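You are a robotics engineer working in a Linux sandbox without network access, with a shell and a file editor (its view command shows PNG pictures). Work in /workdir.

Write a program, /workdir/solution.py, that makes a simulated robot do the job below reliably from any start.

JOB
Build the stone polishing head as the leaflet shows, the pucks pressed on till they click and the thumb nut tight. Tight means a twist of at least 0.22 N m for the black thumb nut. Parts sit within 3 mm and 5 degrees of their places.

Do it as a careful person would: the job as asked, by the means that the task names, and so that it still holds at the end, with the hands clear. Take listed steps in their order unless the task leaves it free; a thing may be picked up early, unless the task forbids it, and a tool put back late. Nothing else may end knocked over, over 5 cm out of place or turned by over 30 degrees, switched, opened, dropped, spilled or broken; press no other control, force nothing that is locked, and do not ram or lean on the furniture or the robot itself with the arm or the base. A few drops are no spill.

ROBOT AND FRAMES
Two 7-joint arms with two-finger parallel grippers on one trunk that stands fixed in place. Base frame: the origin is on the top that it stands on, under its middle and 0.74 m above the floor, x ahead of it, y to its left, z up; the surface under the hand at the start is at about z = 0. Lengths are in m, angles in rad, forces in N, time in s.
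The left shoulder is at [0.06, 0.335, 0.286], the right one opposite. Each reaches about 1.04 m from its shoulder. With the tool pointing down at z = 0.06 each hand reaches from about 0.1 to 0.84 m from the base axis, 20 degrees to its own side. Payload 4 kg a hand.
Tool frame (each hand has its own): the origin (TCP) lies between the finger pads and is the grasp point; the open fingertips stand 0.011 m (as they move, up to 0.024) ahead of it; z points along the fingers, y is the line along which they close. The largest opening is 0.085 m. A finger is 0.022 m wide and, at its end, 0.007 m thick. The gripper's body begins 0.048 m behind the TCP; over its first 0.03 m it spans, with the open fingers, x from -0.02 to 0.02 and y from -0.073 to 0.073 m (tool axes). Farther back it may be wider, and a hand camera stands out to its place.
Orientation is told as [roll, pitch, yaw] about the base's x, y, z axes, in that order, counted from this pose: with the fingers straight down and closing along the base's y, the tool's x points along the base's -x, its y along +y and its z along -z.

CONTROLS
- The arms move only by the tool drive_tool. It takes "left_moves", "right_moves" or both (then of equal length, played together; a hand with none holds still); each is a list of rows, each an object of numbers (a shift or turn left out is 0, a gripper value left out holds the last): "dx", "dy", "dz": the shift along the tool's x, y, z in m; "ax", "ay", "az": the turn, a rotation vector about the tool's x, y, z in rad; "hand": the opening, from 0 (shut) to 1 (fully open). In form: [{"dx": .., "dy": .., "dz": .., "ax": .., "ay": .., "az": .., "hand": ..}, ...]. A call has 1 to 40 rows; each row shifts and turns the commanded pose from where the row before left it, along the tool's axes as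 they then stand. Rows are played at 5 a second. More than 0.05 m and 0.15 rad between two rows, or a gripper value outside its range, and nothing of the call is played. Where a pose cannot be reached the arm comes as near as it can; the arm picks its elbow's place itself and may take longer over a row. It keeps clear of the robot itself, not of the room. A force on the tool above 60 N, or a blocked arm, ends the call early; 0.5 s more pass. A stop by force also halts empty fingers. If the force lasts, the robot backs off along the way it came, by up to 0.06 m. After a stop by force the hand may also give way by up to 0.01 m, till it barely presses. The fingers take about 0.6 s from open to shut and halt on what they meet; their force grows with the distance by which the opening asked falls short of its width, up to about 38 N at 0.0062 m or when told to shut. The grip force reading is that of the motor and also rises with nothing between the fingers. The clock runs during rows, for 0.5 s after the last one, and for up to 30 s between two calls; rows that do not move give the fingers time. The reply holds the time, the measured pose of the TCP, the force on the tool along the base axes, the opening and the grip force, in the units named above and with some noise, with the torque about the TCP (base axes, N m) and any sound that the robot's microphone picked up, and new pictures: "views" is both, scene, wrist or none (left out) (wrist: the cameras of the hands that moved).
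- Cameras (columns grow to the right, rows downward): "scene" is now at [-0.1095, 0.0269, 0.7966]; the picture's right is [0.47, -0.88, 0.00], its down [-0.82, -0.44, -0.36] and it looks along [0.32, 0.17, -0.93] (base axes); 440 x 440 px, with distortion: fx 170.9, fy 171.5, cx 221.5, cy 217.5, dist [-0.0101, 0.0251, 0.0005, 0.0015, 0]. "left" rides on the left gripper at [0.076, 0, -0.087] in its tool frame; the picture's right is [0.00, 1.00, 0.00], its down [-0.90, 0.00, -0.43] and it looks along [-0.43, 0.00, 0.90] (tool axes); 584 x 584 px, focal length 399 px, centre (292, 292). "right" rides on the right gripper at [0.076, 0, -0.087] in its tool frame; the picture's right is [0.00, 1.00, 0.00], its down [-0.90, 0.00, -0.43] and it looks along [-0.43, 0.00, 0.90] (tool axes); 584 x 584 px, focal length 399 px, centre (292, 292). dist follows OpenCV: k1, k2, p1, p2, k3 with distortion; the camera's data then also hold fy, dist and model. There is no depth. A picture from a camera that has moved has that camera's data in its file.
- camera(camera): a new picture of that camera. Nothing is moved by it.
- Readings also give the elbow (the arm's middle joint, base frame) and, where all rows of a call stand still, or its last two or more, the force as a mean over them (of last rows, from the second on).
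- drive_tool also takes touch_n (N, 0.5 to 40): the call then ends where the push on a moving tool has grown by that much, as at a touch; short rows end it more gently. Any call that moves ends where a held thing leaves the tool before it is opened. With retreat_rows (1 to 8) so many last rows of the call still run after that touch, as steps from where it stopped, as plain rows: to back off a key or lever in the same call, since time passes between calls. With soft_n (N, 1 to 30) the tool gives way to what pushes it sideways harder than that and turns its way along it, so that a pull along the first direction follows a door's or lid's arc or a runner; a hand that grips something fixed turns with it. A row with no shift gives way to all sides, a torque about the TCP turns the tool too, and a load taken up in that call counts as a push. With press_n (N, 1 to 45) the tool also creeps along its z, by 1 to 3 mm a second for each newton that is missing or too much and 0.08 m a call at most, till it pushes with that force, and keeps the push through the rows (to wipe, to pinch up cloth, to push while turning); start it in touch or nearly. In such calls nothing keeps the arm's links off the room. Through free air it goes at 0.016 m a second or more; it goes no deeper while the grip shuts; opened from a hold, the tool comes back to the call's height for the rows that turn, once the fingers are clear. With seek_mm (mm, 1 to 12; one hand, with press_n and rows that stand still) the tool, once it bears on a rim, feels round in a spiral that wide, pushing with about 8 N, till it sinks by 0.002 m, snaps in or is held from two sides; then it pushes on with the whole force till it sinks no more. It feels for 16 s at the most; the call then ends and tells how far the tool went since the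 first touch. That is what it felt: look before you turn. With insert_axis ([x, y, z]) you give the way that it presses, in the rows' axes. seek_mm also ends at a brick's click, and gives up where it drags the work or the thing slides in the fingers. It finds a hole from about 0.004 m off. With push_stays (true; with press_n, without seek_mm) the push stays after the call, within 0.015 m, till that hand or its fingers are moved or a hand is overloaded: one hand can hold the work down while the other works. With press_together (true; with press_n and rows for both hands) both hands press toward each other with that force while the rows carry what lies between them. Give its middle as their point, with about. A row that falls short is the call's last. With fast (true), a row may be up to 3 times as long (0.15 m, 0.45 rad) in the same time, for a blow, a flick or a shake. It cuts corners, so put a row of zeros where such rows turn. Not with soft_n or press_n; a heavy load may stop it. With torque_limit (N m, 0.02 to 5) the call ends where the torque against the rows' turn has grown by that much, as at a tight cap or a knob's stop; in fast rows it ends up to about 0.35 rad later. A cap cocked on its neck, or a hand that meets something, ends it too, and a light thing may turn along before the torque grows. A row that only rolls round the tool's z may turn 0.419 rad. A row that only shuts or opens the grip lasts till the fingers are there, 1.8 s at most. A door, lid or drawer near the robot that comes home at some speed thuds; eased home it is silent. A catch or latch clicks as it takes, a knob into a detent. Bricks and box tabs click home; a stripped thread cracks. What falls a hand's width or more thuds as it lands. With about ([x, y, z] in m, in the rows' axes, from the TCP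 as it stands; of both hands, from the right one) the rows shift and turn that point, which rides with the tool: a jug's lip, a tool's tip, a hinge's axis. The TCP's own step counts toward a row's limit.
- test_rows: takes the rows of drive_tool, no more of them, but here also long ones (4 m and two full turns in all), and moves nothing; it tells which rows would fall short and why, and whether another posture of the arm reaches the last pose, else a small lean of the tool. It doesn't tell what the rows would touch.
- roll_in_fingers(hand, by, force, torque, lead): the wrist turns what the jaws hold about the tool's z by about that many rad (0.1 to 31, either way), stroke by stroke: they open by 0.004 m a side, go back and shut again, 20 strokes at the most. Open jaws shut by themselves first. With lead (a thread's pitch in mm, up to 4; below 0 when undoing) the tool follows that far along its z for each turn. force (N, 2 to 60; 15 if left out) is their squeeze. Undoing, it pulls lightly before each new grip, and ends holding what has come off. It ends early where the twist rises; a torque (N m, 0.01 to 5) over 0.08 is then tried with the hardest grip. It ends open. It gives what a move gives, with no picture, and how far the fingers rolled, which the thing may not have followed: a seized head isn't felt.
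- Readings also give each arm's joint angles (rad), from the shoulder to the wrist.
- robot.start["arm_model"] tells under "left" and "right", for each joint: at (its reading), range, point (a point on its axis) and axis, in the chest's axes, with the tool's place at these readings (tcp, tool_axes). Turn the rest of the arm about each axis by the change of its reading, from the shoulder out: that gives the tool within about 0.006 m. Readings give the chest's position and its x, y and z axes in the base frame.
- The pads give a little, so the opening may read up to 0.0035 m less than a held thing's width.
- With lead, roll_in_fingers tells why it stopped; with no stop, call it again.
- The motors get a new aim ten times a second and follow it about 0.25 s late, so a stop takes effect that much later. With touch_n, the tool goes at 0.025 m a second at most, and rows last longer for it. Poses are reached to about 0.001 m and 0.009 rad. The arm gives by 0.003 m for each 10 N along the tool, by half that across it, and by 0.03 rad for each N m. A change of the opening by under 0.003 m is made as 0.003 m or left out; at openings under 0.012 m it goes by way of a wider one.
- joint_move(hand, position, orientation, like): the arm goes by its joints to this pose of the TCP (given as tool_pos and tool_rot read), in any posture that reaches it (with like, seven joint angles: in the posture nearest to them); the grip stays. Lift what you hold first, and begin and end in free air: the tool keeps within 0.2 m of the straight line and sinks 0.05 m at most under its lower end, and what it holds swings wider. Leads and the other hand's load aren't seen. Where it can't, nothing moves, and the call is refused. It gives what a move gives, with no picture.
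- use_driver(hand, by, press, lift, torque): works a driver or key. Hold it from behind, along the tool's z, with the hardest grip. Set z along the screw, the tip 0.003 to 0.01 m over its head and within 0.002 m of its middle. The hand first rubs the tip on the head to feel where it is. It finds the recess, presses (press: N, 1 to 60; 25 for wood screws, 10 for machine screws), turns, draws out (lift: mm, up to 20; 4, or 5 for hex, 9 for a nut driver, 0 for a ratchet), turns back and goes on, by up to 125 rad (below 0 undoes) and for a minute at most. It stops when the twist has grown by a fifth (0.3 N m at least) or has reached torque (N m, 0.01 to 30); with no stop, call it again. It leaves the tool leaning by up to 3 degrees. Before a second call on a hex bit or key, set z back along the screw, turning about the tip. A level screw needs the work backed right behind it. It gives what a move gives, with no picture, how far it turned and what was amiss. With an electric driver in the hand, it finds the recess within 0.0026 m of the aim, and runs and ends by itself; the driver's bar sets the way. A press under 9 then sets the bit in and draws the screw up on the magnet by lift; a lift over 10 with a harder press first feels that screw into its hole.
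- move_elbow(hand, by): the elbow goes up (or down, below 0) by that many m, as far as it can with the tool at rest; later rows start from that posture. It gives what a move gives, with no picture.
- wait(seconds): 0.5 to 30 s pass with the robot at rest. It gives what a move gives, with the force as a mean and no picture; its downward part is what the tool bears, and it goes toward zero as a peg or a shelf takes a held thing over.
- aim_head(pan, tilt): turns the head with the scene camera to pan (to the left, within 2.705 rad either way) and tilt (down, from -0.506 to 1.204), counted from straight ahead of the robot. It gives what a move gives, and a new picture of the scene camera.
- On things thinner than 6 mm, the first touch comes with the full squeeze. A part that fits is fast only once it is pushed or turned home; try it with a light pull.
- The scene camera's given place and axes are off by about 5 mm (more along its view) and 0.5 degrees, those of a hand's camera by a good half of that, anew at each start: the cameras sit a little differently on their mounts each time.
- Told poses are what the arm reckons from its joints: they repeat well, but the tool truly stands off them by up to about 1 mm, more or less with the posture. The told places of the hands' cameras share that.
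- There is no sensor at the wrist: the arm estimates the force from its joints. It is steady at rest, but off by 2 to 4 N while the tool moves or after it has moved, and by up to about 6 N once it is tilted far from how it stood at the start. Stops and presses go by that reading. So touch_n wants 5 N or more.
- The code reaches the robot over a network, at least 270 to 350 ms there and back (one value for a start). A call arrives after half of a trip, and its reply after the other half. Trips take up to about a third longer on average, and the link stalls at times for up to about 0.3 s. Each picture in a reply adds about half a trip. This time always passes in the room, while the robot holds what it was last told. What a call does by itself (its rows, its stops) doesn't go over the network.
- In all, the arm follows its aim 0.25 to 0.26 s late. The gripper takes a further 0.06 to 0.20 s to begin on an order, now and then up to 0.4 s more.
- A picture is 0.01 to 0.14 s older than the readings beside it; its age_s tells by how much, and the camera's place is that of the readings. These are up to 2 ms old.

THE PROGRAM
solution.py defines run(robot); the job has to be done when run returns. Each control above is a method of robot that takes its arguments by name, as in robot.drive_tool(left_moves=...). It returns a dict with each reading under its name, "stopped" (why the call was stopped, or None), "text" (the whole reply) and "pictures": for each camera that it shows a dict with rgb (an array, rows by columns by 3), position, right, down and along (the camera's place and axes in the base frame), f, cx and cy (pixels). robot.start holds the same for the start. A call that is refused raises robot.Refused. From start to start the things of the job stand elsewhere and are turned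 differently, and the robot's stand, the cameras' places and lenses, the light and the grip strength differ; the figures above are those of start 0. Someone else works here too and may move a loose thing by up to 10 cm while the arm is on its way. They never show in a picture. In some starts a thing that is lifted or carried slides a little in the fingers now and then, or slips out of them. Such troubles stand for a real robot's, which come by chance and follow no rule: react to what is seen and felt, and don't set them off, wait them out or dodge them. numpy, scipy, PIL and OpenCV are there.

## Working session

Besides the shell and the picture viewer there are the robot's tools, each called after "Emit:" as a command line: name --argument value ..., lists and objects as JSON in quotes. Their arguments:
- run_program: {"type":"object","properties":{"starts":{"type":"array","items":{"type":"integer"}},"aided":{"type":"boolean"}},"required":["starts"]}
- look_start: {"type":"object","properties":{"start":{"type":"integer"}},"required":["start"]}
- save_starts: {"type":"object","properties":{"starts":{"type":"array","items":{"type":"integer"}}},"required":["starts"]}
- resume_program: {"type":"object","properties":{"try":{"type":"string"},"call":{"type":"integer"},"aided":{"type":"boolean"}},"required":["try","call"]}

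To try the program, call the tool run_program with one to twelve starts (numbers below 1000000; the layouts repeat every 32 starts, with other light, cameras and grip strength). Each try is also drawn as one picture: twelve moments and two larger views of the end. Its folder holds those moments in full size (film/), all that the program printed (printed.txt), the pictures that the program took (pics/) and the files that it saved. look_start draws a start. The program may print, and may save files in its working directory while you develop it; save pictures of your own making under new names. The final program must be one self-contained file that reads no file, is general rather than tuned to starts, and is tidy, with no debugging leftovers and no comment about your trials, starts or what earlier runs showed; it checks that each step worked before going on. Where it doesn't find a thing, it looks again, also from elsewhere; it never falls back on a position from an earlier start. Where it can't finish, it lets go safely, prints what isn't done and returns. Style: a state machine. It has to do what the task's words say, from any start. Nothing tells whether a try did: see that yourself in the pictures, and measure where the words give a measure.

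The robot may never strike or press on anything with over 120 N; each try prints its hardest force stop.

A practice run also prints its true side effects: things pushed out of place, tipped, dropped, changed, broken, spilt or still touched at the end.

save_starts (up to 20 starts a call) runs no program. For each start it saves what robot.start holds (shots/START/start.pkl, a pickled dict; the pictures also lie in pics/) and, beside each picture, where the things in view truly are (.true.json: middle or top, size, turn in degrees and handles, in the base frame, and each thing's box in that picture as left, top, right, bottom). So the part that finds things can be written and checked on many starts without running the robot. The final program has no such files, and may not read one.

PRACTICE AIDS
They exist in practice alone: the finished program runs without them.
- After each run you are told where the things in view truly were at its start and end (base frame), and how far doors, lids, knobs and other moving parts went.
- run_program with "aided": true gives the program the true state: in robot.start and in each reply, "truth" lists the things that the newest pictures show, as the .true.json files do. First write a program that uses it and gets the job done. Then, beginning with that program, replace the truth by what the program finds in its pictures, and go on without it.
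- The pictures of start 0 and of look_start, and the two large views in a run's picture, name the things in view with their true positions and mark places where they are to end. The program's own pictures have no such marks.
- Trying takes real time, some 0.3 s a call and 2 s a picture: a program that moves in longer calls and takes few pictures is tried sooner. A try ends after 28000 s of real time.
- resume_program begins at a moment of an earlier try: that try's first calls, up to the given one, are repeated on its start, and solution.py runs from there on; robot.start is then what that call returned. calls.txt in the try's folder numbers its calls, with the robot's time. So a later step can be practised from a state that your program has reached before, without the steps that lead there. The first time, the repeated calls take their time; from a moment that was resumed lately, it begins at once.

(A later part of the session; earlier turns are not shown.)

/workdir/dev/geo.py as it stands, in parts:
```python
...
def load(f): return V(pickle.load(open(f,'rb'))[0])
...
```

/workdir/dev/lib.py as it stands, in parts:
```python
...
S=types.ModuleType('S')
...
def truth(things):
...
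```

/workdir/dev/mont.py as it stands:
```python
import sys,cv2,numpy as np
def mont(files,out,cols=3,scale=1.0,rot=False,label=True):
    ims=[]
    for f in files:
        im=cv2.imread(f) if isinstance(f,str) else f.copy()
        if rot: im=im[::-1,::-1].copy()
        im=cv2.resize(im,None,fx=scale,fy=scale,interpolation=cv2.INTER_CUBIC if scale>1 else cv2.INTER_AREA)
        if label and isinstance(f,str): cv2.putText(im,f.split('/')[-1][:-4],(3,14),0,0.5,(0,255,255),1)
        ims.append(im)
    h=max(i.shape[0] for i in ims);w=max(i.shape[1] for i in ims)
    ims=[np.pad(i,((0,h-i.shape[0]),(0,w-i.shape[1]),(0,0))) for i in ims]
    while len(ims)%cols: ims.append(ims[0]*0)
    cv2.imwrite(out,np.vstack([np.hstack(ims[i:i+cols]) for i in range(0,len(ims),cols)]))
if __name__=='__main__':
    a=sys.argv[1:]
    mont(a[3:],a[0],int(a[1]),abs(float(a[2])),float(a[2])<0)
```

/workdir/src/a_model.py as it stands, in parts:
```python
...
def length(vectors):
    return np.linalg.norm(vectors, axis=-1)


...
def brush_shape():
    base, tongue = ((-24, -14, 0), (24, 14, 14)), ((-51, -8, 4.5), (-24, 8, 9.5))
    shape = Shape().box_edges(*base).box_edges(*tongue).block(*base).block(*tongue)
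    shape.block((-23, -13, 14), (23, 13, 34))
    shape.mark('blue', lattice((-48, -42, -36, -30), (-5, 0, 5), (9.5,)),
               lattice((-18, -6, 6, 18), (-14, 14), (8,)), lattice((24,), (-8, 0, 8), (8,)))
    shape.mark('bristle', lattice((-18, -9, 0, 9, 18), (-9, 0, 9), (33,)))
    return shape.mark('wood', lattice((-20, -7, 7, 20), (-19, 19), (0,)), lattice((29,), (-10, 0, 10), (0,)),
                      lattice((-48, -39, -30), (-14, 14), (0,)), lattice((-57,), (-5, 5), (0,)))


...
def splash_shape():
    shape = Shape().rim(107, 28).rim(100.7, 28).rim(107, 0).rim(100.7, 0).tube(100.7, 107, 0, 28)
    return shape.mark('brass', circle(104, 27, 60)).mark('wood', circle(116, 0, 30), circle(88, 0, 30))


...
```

```bash
cd /workdir; ls start0/pics runs/*; cat solution.py | head -80; python3 -c "
import json;d=json.load(open('shots/0/pics/000_scene.true.json'))
for t in d['things']: print(t)
print([k for k in d])"
```

```text
runs/002_start1:
pics

runs/004_start0:
calls.txt
disc0.pkl
disc0.png
disc1.pkl
disc1.png
film
film.png
leaf0.pkl
leaf0.png
leaf1.pkl
leaf1.png
leaf2.pkl
leaf2.png
leaf3.pkl
leaf3.png
leaf4.pkl
leaf4.png
leaf5.pkl
leaf5.png
leaf6.pkl
leaf6.png
pics
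printed.txt
solution.py

runs/005_start0:
brush0.pkl
brush0.png
brush1.pkl
brush1.png
calls.txt
disc0.pkl
disc0.png
disc1.pkl
disc1.png
disc10.pkl
disc10.png
disc11.pkl
disc11.png
disc12.pkl
disc12.png
disc13.pkl
disc13.png
disc14.pkl
disc14.png
disc15.pkl
disc15.png
disc2.pkl
disc2.png
disc3.pkl
disc3.png
disc4.pkl
disc4.png
disc5.pkl
disc5.png
disc6.pkl
disc6.png
disc7.pkl
disc7.png
disc8.pkl
disc8.png
disc9.pkl
disc9.png
film
film.png
nut0.pkl
nut0.png
pics
printed.txt
puck0.pkl
puck0.png
puck1.pkl
puck1.png
red0.pkl
red0.png
red1.pkl
red1.png
ring0.pkl
ring0.png
ring1.pkl
ring1.png
solution.py
washer0.pkl
washer0.png
washer1.pkl
washer1.png

runs/006_start3:
brush_open.pkl
brush_open.png
brush_over.pkl
brush_over.png
brush_shut.pkl
brush_shut.png
brush_under.pkl
brush_under.png
brush_up.pkl
brush_up.png
calls.txt
discL0.pkl
discL0.png
discL1.pkl
discL1.png
discL2.pkl
discL2.png
discL3.pkl
discL3.png
film
film.png
hand0.pkl
hand0.png
hand1.pkl
hand1.png
hand2.pkl
hand2.png
nut_open.pkl
nut_open.png
nut_over.pkl
nut_over.png
nut_shut.pkl
nut_shut.png
nut_under.pkl
nut_under.png
nut_up.pkl
nut_up.png
pics
printed.txt
puck_open.pkl
puck_open.png
puck_over.pkl
puck_over.png
puck_shut.pkl
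puck_shut.png
puck_under.pkl
puck_under.png
puck_up.pkl
puck_up.png
shut.pkl
shut.png
solution.py
splash0.pkl
splash0.png
splash1.pkl
splash1.png
splash2.pkl
splash2.png
trunk0.pkl
trunk0.png
trunk1.pkl
trunk1.png
washer_open.pkl
washer_open.png
washer_over.pkl
washer_over.png
washer_shut.pkl
washer_shut.png
washer_under.pkl
washer_under.png
washer_up.pkl
washer_up.png

start0/pics:
000_left.json
000_left.png
000_right.json
000_right.png
000_scene.json
000_scene.png
import numpy as np, cv2, pickle
from scipy.spatial.transform import Rotation as Rot
R0=np.diag([-1.,1.,-1.])
def rpy2R(r): return Rot.from_euler('xyz',r).as_matrix()@R0
def R2rpy(R): return Rot.from_matrix(R@R0).as_euler('xyz')
SH={'left':np.array([0.06,0.335,0.286]),'right':np.array([0.06,-0.335,0.286])}
def tip(w): return np.sqrt(0.0567**2-(w/2-0.0055)**2)-0.032
class Bot:
    def __init__(s,robot):
        s.r=robot; s.last=robot.start; s.cmd={h:s.pose(h) for h in SH}
    def pose(s,h): return np.array(s.last[h+'_tool_pos']),rpy2R(s.last[h+'_tool_rot'])
    def take(s,r,h=None,show=False):
        s.last=r
        if h: s.cmd[h]=s.pose(h)
        if show: print('   ',[l for l in r['text'].split('\n') if not l.startswith(('chest','head','left_' if h=='right' else 'right_'))])
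        return r
    def rows(s,h,p,R,hand=None,step=0.04,astep=0.13):
        p0,Ra=s.cmd[h]; rv=Rot.from_matrix(Ra.T@R).as_rotvec()
        n=max(1,int(np.ceil(max(np.linalg.norm(p-p0)/step,np.linalg.norm(rv)/astep))))
        out=[];Rc=Ra
        for i in range(n):
            d=Rc.T@(p-p0)/n
            r=dict(dx=d[0],dy=d[1],dz=d[2],ax=rv[0]/n,ay=rv[1]/n,az=rv[2]/n)
            r={k:float(v) for k,v in r.items()}
            if hand is not None: r['hand']=hand
            out.append(r); Rc=Rc@Rot.from_rotvec(rv/n).as_matrix()
        return out
    def go(s,h,p,R=None,hand=None,step=0.04,astep=0.13,show=False,**kw):
        p=np.array(p,float)
        if R is None: R=s.cmd[h][1]
        rows=s.rows(h,p,R,hand,step,astep)
        for i in range(0,len(rows),40):
            s.last=s.r.drive_tool(**{h+'_moves':rows[i:i+40]},**kw)
        q,Rq=s.pose(h); s.cmd[h]=(p,R)
        if s.last['stopped'] or 'out of reach' in s.last['text'] or kw: s.cmd[h]=(q,Rq)
        print('go',h,np.round(p,4),'err',np.round((q-p)*1000,1),s.last['stopped'],s.last[h+'_joint angles'],s.last[h+'_elbow'],s.last['clock'],'REACH'*('out of reach' in s.last['text']))
        if show: s.take(s.last,h,True)
        return s.last
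    def grip(s,h,w):
        s.last=s.r.drive_tool(**{h+'_moves':[dict(hand=min(1,w/0.085))]}); print('grip',w,s.last[h+'_grip_width'],s.last[h+'_finger_force'],s.last['clock'])
    def jm(s,h,p,R):
        p=np.array(p,float);w=p-R[:,2]*0.3095-SH[h];az=np.arctan2(w[1],w[0]);d=np.linalg.norm(w)
        q4=np.arccos(np.clip((d*d-.4208**2-.3143**2)/(2*.4208*.3143),-1,1));q2=np.pi/2-np.arcsin(w[2]/d)-np.arccos(np.clip((.4208**2+d*d-.3143**2)/(2*.4208*d),-1,1))
        yaw=np.arctan2(-R[0,1],R[1,1]);q7=(az-yaw)%(2*np.pi)-np.pi
        like=[-az if h=='left' else az,q2,0,q4,0,np.pi-q2-q4,q7]
        s.take(s.r.joint_move(hand=h,position=list(p),orientation=list(R2rpy(R)),like=[float(v) for v in like]),h)
        print('jm',np.round(like,3),s.last[h+'_joint angles'],np.round((s.pose(h)[0]-p)*1000,1),s.last['clock']); s.cmd[h]=(p,R)
    def snap(s,cam,name):
        r=s.r.camera(camera=cam); p=r['pictures'][cam]
        pickle.dump((p,{k:v for k,v in s.last.items() if k!='pictures'}),open(name+'.pkl','wb'))
        cv2.imwrite(name+'.png',p['rgb'][...,::-1]); return p
CAM=np.array([0.076,0,-0.087]); A=np.radians(25.5)
def look_pose(target,dirv,dist,up):
    a=np.array(dirv,float);a/=np.linalg.norm(a)
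    r=np.cross(a,up);r/=np.linalg.norm(r);d=np.cross(a,r)
    Ct=np.array([[0,1,0],[-np.cos(A),0,-np.sin(A)],[-np.sin(A),0,np.cos(A)]]).T
    R=np.array([r,d,a]).T@Ct.T
    return np.array(target)-a*dist-R@CAM,R
def Y(yaw,tilt=0): return rpy2R([0,0,yaw])@Rot.from_rotvec([0,-tilt,0]).as_matrix()
def run(robot):
    b=Bot(robot); L,R_='left','right'
    D=np.array([0.323,0.149,0])
    b.go(L,[0.4,0.15,0.34])
    b.jm(L,[0.33,0.42,0.25],Y(np.pi))
    b.go(L,[0.33,0.40,0.12],Y(np.pi)); b.snap(L,'splash0')
    b.go(L,[0.36,0.36,0.07],Y(np.pi/2+0.3)); b.snap(L,'splash1')
    b.go(L,[0.33,0.34,0.06],Y(np.pi/2)); b.snap(L,'splash2')
    b.go(L,[0.33,0.34,0.2],Y(np.pi/2))
    for k,(yaw,z) in enumerate([(0.5,.13),(2.,0.09),(3.5,.13),(4.8,.09)]):
        R=Y(yaw); b.go(L,D+[0,0,z]+R[:,0]*0.01,R); b.snap(L,f'discL{k}')
    b.go(L,[0.3,0.1,0.3],Y(np.pi)); b.snap(L,'trunk0')
    b.go(L,[0.35,0.1,0.3],Y(np.pi,0.6)); b.snap(L,'trunk1')
    # look at right hand
    b.jm(R_,[0.4,-0.22,0.25],Y(np.pi))
    p,R=look_pose([0.42,-0.22,0.35],[0,-1,-0.3],0.36,[0,0,-1]); b.go(L,p,R); b.snap(L,'hand0')
    b.go(R_,[0.4,-0.22,0.25],Y(np.pi/2)); b.snap(L,'hand1')
    b.grip(R_,0.0); b.snap(L,'hand2');b.snap(R_,'shut')
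    b.go(R_,[0.5,-0.19,0.04],Y(np.pi))
    b.go(R_,[0.5,-0.19,0.0],touch_n=6,step=0.004,show=True)
    b.go(R_,[0.5,-0.19,0.04]); b.grip(R_,0.05)
{'name': 'drive disc', 'centre': [0.3, 0.25, 0.022], 'size': [0.216, 0.216, 0.043], 'yaw': -89.0, 'tilt': 0, 'foot_top_z': [0.0, 0.043], 'box': [200, 171, 241, 207]}
{'name': 'red cushion ring', 'centre': [0.405, 0.015, 0.005], 'size': [0.044, 0.044, 0.01], 'yaw': 39.0, 'tilt': 0, 'foot_top_z': [0.0, 0.01], 'box': [265, 187, 274, 195]}
{'name': 'red cushion ring', 'centre': [0.094, 0.154, 0.005], 'size': [0.044, 0.044, 0.01], 'yaw': 42.0, 'tilt': 0, 'foot_top_z': [0.0, 0.01], 'box': [213, 225, 222, 234]}
{'name': 'red cushion ring', 'centre': [0.218, -0.132, 0.005], 'size': [0.044, 0.044, 0.01], 'yaw': 33.0, 'tilt': 0, 'foot_top_z': [0.0, 0.01], 'box': [278, 230, 289, 239]}
{'name': 'blue brush block', 'centre': [0.462, -0.109, 0.017], 'size': [0.075, 0.028, 0.034], 'yaw': 128.0, 'tilt': 0, 'foot_top_z': [0.0, 0.034], 'box': [288, 187, 303, 196]}
{'name': 'blue brush block', 'centre': [0.096, 0.004, 0.017], 'size': [0.075, 0.028, 0.034], 'yaw': 57.0, 'tilt': 0, 'foot_top_z': [0.0, 0.034], 'box': [239, 234, 251, 244]}
{'name': 'blue brush block', 'centre': [0.581, -0.152, 0.017], 'size': [0.075, 0.028, 0.034], 'yaw': -154.0, 'tilt': 0, 'foot_top_z': [0.0, 0.034], 'box': [307, 172, 317, 185]}
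{'name': 'brass clamp washer', 'centre': [0.37, -0.198, 0.005], 'size': [0.056, 0.056, 0.009], 'yaw': -111.0, 'tilt': 0, 'foot_top_z': [0.0, 0.009], 'box': [301, 209, 313, 220]}
{'name': 'yellow splash ring', 'centre': [0.283, 0.508, 0.014], 'size': [0.214, 0.214, 0.028], 'yaw': -82.0, 'tilt': 0, 'foot_top_z': [0.0, 0.028], 'box': [159, 153, 197, 188]}
{'name': 'green polishing puck', 'centre': [0.182, -0.014, 0.011], 'size': [0.05, 0.05, 0.022], 'yaw': 93.0, 'tilt': 0, 'foot_top_z': [0.0, 0.022], 'box': [252, 224, 263, 235]}
{'name': 'green polishing puck', 'centre': [0.499, -0.005, 0.011], 'size': [0.05, 0.05, 0.022], 'yaw': -142.0, 'tilt': 0, 'foot_top_z': [0.0, 0.022], 'box': [274, 173, 284, 184]}
{'name': 'green polishing puck', 'centre': [0.282, 0.015, 0.011], 'size': [0.05, 0.05, 0.022], 'yaw': -166.0, 'tilt': 0, 'foot_top_z': [0.0, 0.022], 'box': [255, 205, 266, 215]}
{'name': 'black thumb nut', 'centre': [0.066, -0.127, 0.008], 'size': [0.034, 0.034, 0.016], 'yaw': 76.0, 'tilt': 0, 'foot_top_z': [0.0, 0.016], 'box': [266, 259, 274, 267]}
{'name': 'polishing head leaflet', 'centre': [0.614, 0.303, 0.133], 'size': [0.42, 0.193, 0.265], 'yaw': -71.0, 'tilt': 0, 'foot_top_z': [0.0, 0.265], 'box': [199, 86, 290, 161]}
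{'name': 'blue lens', 'centre': [0.364, -0.425, 0.013], 'size': [0.186, 0.036, 0.006], 'yaw': -90.0, 'tilt': 0, 'foot_top_z': [0.01, 0.016], 'box': [333, 223, 378, 249]}
{'name': 'white reflector', 'centre': [0.292, -0.425, 0.015], 'size': [0.186, 0.036, 0.01], 'yaw': -90.0, 'tilt': 0, 'foot_top_z': [0.01, 0.02], 'box': [329, 236, 375, 263]}
['time_s', 'things']
```

View /workdir/start0/pics/000_scene.png

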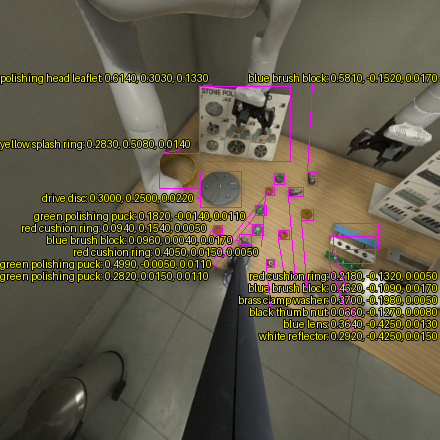

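View /workdir/dev/lay0.png

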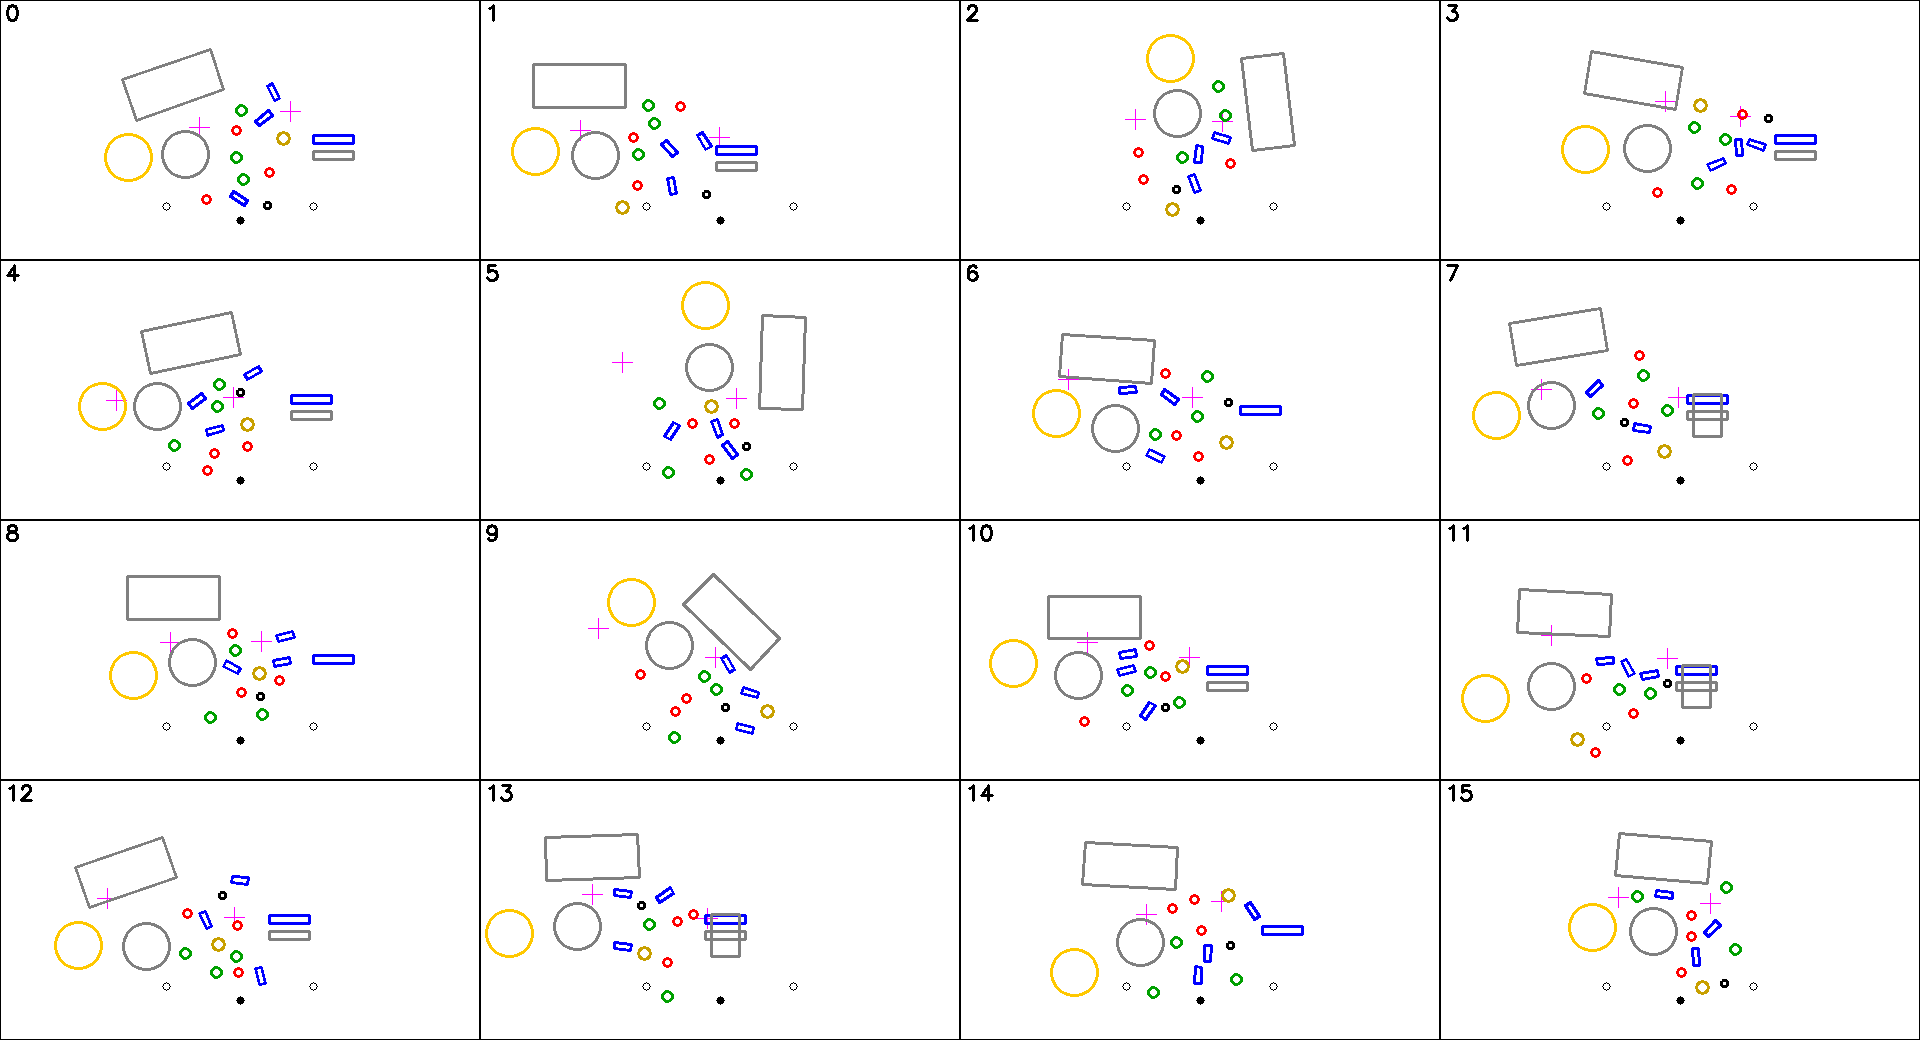

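View /workdir/dev/lay1.png

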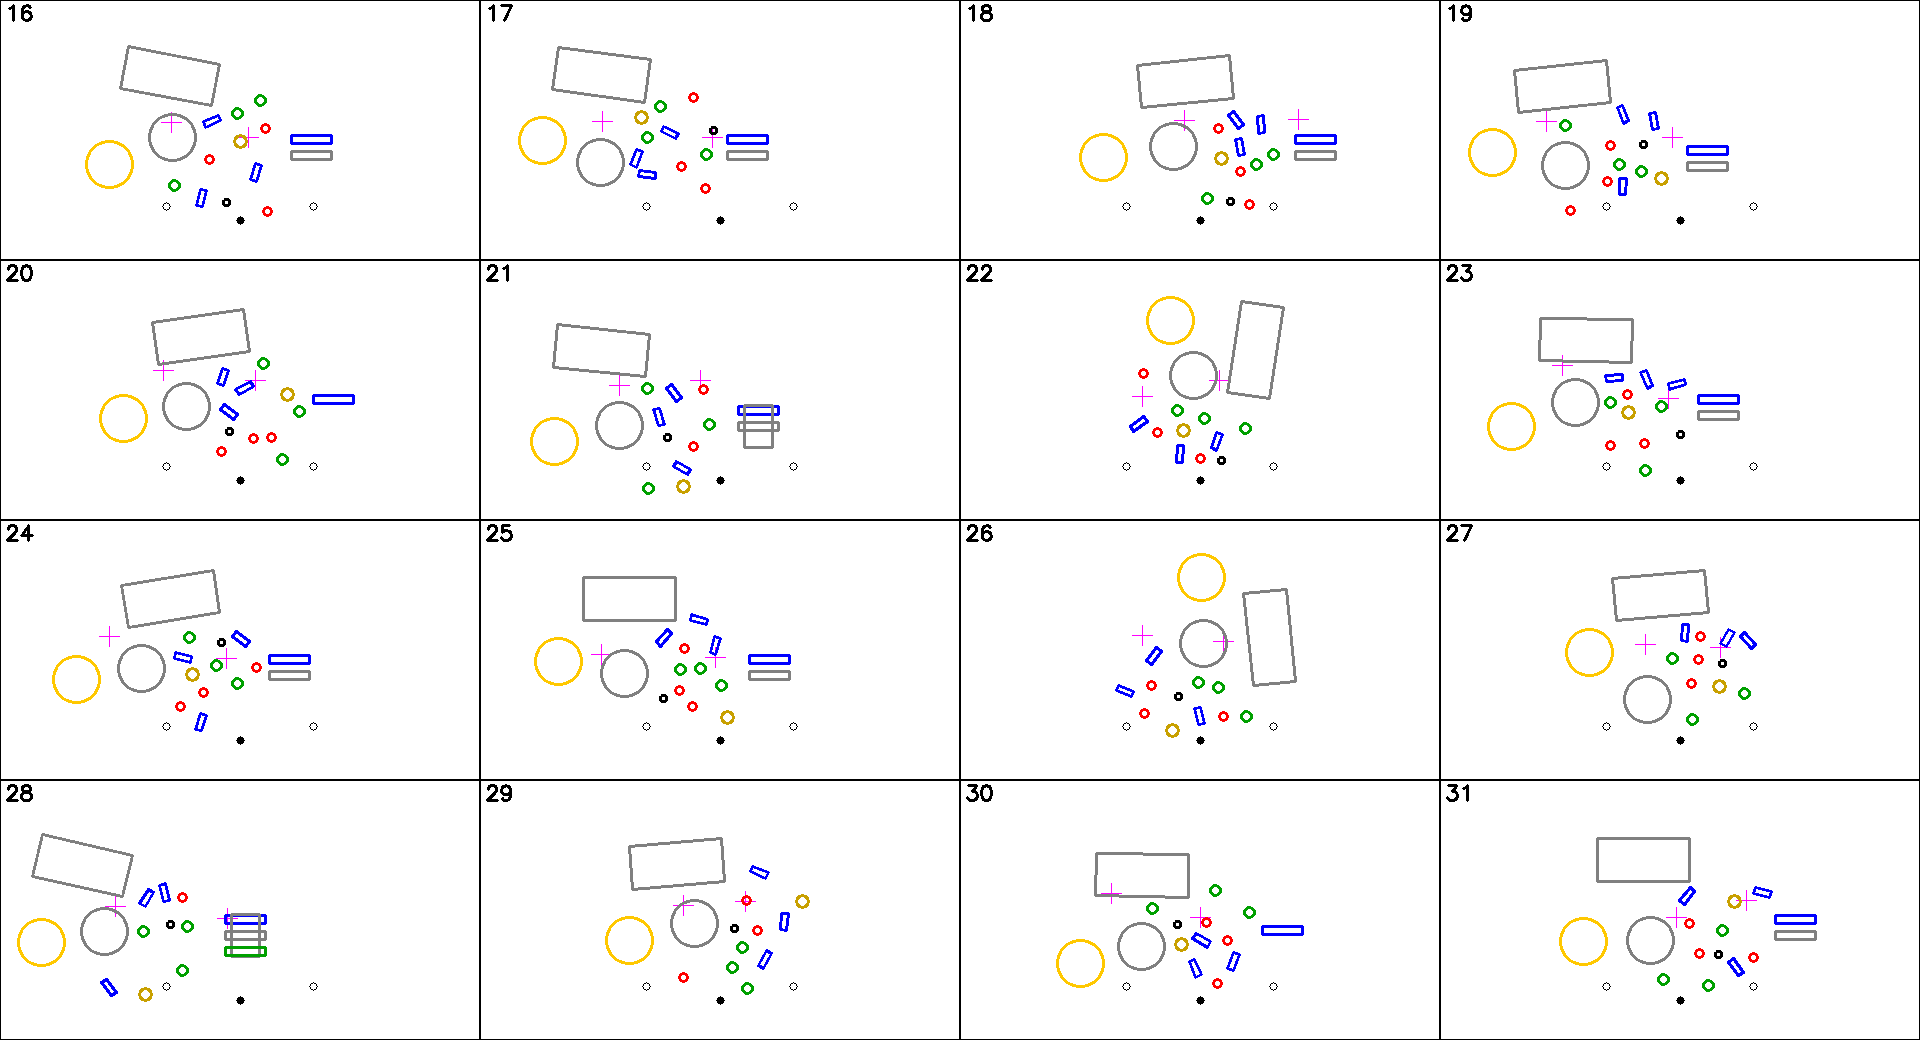

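```bash
cd /workdir; sed -i "s/(-9, 0, 9), (33,)))/(-9, 0, 9), (34,)))/; s/circle(104, 27, 60)/circle(104, 28, 60)/" src/a_model.py; cd dev; python3 t_spot.py left right > /tmp/o.txt; grep -c FP /tmp/o.txt; grep FP /tmp/o.txt | awk '{print $4,$5}' | sort | uniq -c; grep -v FP /tmp/o.txt | head -50
```

```text
72
     38 drive disc
      4 puck [
      2 splash ring
      3 washer [
      1 washer [0.3024
      1 washer [0.3284
      1 washer [0.3383
      1 washer [0.3461
      1 washer [0.3727
      1 washer [0.4418
      1 washer [0.4933
      1 washer [0.5776
      1 washer [0.6197
      1 washer [0.6296
      1 washer [0.6332
      1 washer [0.6489
      1 washer [0.6531
      1 washer [0.6669
      1 washer [0.6829
      1 washer [0.6917
      1 washer [0.6941
      1 washer [0.6992
      1 washer [0.7028
      1 washer [0.7206
      1 washer [0.8064
      1 washer [0.8087
      1 washer [0.8147
      1 washer [0.8243
      1 washer [0.8359
miss 11 right thumb nut [0.257 0.057] 1.0 0.13
miss 27 right thumb nut [ 0.347 -0.194] 1.0 0.13
drive disc 23 score [0.4129 0.4962 0.9295] err 7.4 0.0
cushion ring 48 score [0.4172 0.7899 1.    ] err 11.9 0.0
puck 49 score [0.7188 0.8125 0.9062] err 9.0 0.0
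brush block 59 score [0.4673 0.625  0.8235] err 16.7 0.29
washer 18 score [0.4649 0.7802 1.    ] err 8.3 0.0
splash ring 13 score [0.4339 0.442  0.5897] err 19.9 0.0
thumb nut 12 score [0.526  0.5983 0.95  ] err 5.5 0.0
36.3153235912323
```

```bash
cd /workdir/dev; python3 - <<'E'
from lib import *
r=pickle.load(open('../shots/0/start.pkl','rb'))
print([k for k in r])
for h in ('left','right'):
    m=r['arm_model'][h]
    print(type(m), m if not isinstance(m,dict) else {k:v for k,v in m.items() if k!='joints'})
    if isinstance(m,dict) and 'joints' in m:
        for j in m['joints']: print(j)
ch=set()
for s in range(32):
    r=pickle.load(open(f'../shots/{s}/start.pkl','rb'));T=truth(json.load(open(f'../shots/{s}/pics/000_scene.true.json'))['things'])
    ch.add(tuple(np.round(r['chest position'],3)))
    for h,sh in (('L',(0.06,0.335)),('R',(0.06,-0.335))):
        d=[(k.name,S.length(p[:2,3]-sh)) for k,p in T]
        ok={n for n,x in d if 0.29<x<0.7}; dd=[x for n,x in d if n=='drive disc'][0]
        if len(ok)>=6 and 0.33<dd<0.63: print(s,h,round(dd,2),len(ok),sum(0.29<x<0.7 for n,x in d))
print(ch)
E
head -c 1500 ../runs/006_start3/printed.txt; tail -5 ../runs/006_start3/calls.txt
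```

```text
['stopped', 'text', 'clock', 'left_tool_pos', 'left_tool_rot', 'left_ft_force', 'left_torque', 'left_grip_width', 'left_finger_force', 'left_joint angles', 'left_elbow', 'right_tool_pos', 'right_tool_rot', 'right_ft_force', 'right_torque', 'right_grip_width', 'right_finger_force', 'right_joint angles', 'right_elbow', 'chest position', 'chest axes', 'head pan, tilt', 'pictures', 'arm_model']
<class 'dict'> {'at': [-0.05847, 0.24243, -0.55693, 1.59925, 0.13142, 1.3371, 2.62655], 'range': [[-3.05433, 3.05433], [-2.19911, 2.19911], [-3.05433, 3.05433], [0.03491, 2.53073], [-3.05433, 3.05433], [-2.04204, 2.04204], [-3.05433, 3.05433]], 'point': [[0.06, 0.33, -0.1283], [0.0597, 0.3354, 0.0], [0.1097, 0.3447, 0.2043], [0.1572, 0.342, 0.4093], [0.3307, 0.2365, 0.3619], [0.4202, 0.1855, 0.3374], [0.4202, 0.1854, 0.1699]], 'axis': [[0.0, 0.0, -1.0], [-0.0584, 0.9983, 0.0], [0.2397, 0.014, 0.9708], [0.4626, 0.8774, -0.1269], [0.8464, -0.4797, -0.2313], [0.4932, 0.8699, 0.0005], [0.0004, 0.0004, -1.0]], 'slides': [False, False, False, False, False, False, False], 'tcp': [0.4203, 0.1855, 0.0279], 'tool_axes': [[-1.0, 0.0008, -0.0004], [0.0008, 1.0, 0.0004], [0.0004, 0.0004, -1.0]]}
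<class 'dict'> {'at': [-0.44035, 0.57788, -1.13761, 1.46067, 0.52604, 1.43274, 2.43543], 'range': [[-3.05433, 3.05433], [-2.19911, 2.19911], [-3.05433, 3.05433], [0.03491, 2.53073], [-3.05433, 3.05433], [-2.04204, 2.04204], [-3.05433, 3.05433]], 'point': [[0.06, -0.33, -0.1283], [0.0577, -0.3349, 0.0], [0.1589, -0.3896, 0.1763], [0.2597, -0.4341, 0.3556], [0.4138, -0.2959, 0.3305], [0.4936, -0.2278, 0.3161], [0.4939, -0.2278, 0.1486]], 'axis': [[0.0, 0.0, 1.0], [0.4263, 0.9046, 0.0], [-0.4941, 0.2328, -0.8376], [-0.5088, 0.7038, 0.4958], [-0.755, -0.6415, 0.1359], [-0.6477, 0.7619, -0.0019], [-0.0025, 0.0003, 1.0]], 'slides': [False, False, False, False, False, False, False], 'tcp': [0.4943, -0.2278, 0.0066], 'tool_axes': [[-1.0, 0.0015, -0.0025], [0.0015, 1.0, -0.0003], [0.0025, -0.0003, -1.0]]}
2 R 0.61 6 11
5 L 0.53 6 8
9 L 0.38 6 9
18 L 0.35 6 10
22 L 0.52 7 10
26 R 0.5 6 10
29 R 0.54 6 9
30 R 0.63 6 10
{(np.float64(0.0), np.float64(-0.0), np.float64(0.286))}
go left [0.4  0.15 0.34] err [0.  0.5 0.2] None [0.11, 0.204, -0.466, 1.546, 0.094, 1.408, 2.56] [0.143, 0.3272, 0.6979] 1.7 
jm [-0.305  0.013  0.     2.046  0.     1.083  0.305] [-0.227, 0.016, 0.101, 2.042, -0.002, 1.086, 0.326] [ 0.2  0.2 -0.2] 9.2
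go left [0.33 0.4  0.12] err [ 0.1  0.1 -0.1] None [-0.262, 0.26, -0.007, 2.3, 0.007, 0.585, 0.25] [0.163, 0.3631, 0.692] 10.8 
go left [0.36 0.36 0.07] err [ 0.1 -0.7 -0.2] None [-0.328, 0.457, -0.297, 2.292, 0.325, 0.429, 1.033] [0.2319, 0.3951, 0.664] 14.2 
go left [0.33 0.34 0.06] err [ 0.5  0.  -0.2] None [-0.291, 0.456, -0.326, 2.396, 0.45, 0.34, 1.138] [0.234, 0.3881, 0.6651] 16.2 
go left [0.33 0.34 0.2 ] err [-0.4  0.1  0.3] None [-0.599, 0.084, -0.595, 2.176, 0.066, 0.894, 1.531] [0.082, 0.3531, 0.705] 18.4 
go left [0.3142 0.1442 0.13  ] err [-0.3 -0.2 -0.2] None [0.002, 0.419, -0.808, 2.168, 0.457, 0.728, 1.529] [0.2269, 0.3372, 0.672] 21.1 
go left [0.3272 0.1399 0.09  ] err [-0.5 -0.3  0.1] None [0.382, 0.44, -0.305, 2.187, 0.248, 0.55, 0.272] [0.2269, 0.2692, 0.6672] 24.9 
go left [0.3324 0.1525 0.13  ] err [0.  0.5 0.4] None [0.637, 0.311, 0.08, 2.162, -0.04, 0.668, -0.89] [0.1669, 0.2579, 0.686] 28.6 
go left [0.3221 0.159  0.09  ] err [-0.2  0.4 -0.4] None [0.881, 0.403, 0.394, 2.258, -0.304, 0.525, -1.915] [0.1712, 0.204, 0.6719] 31.9 
go left [0.3 0.1 0.3] err [-0.8 -0.2  1.3] None [0.888, 0.073, 0.141, 1.805, -0.014, 1.265, -0.74] [0.0839, 0.3088, 0.7051] 35.9 
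go left [0.35 0.1  0.3 ] err [0.  0.8 0.6] Non95 152.8 s camera
96 155.7 s drive_tool
97 157.9 s drive_tool
98 159.4 s drive_tool
99 160.9 s drive_tool
```

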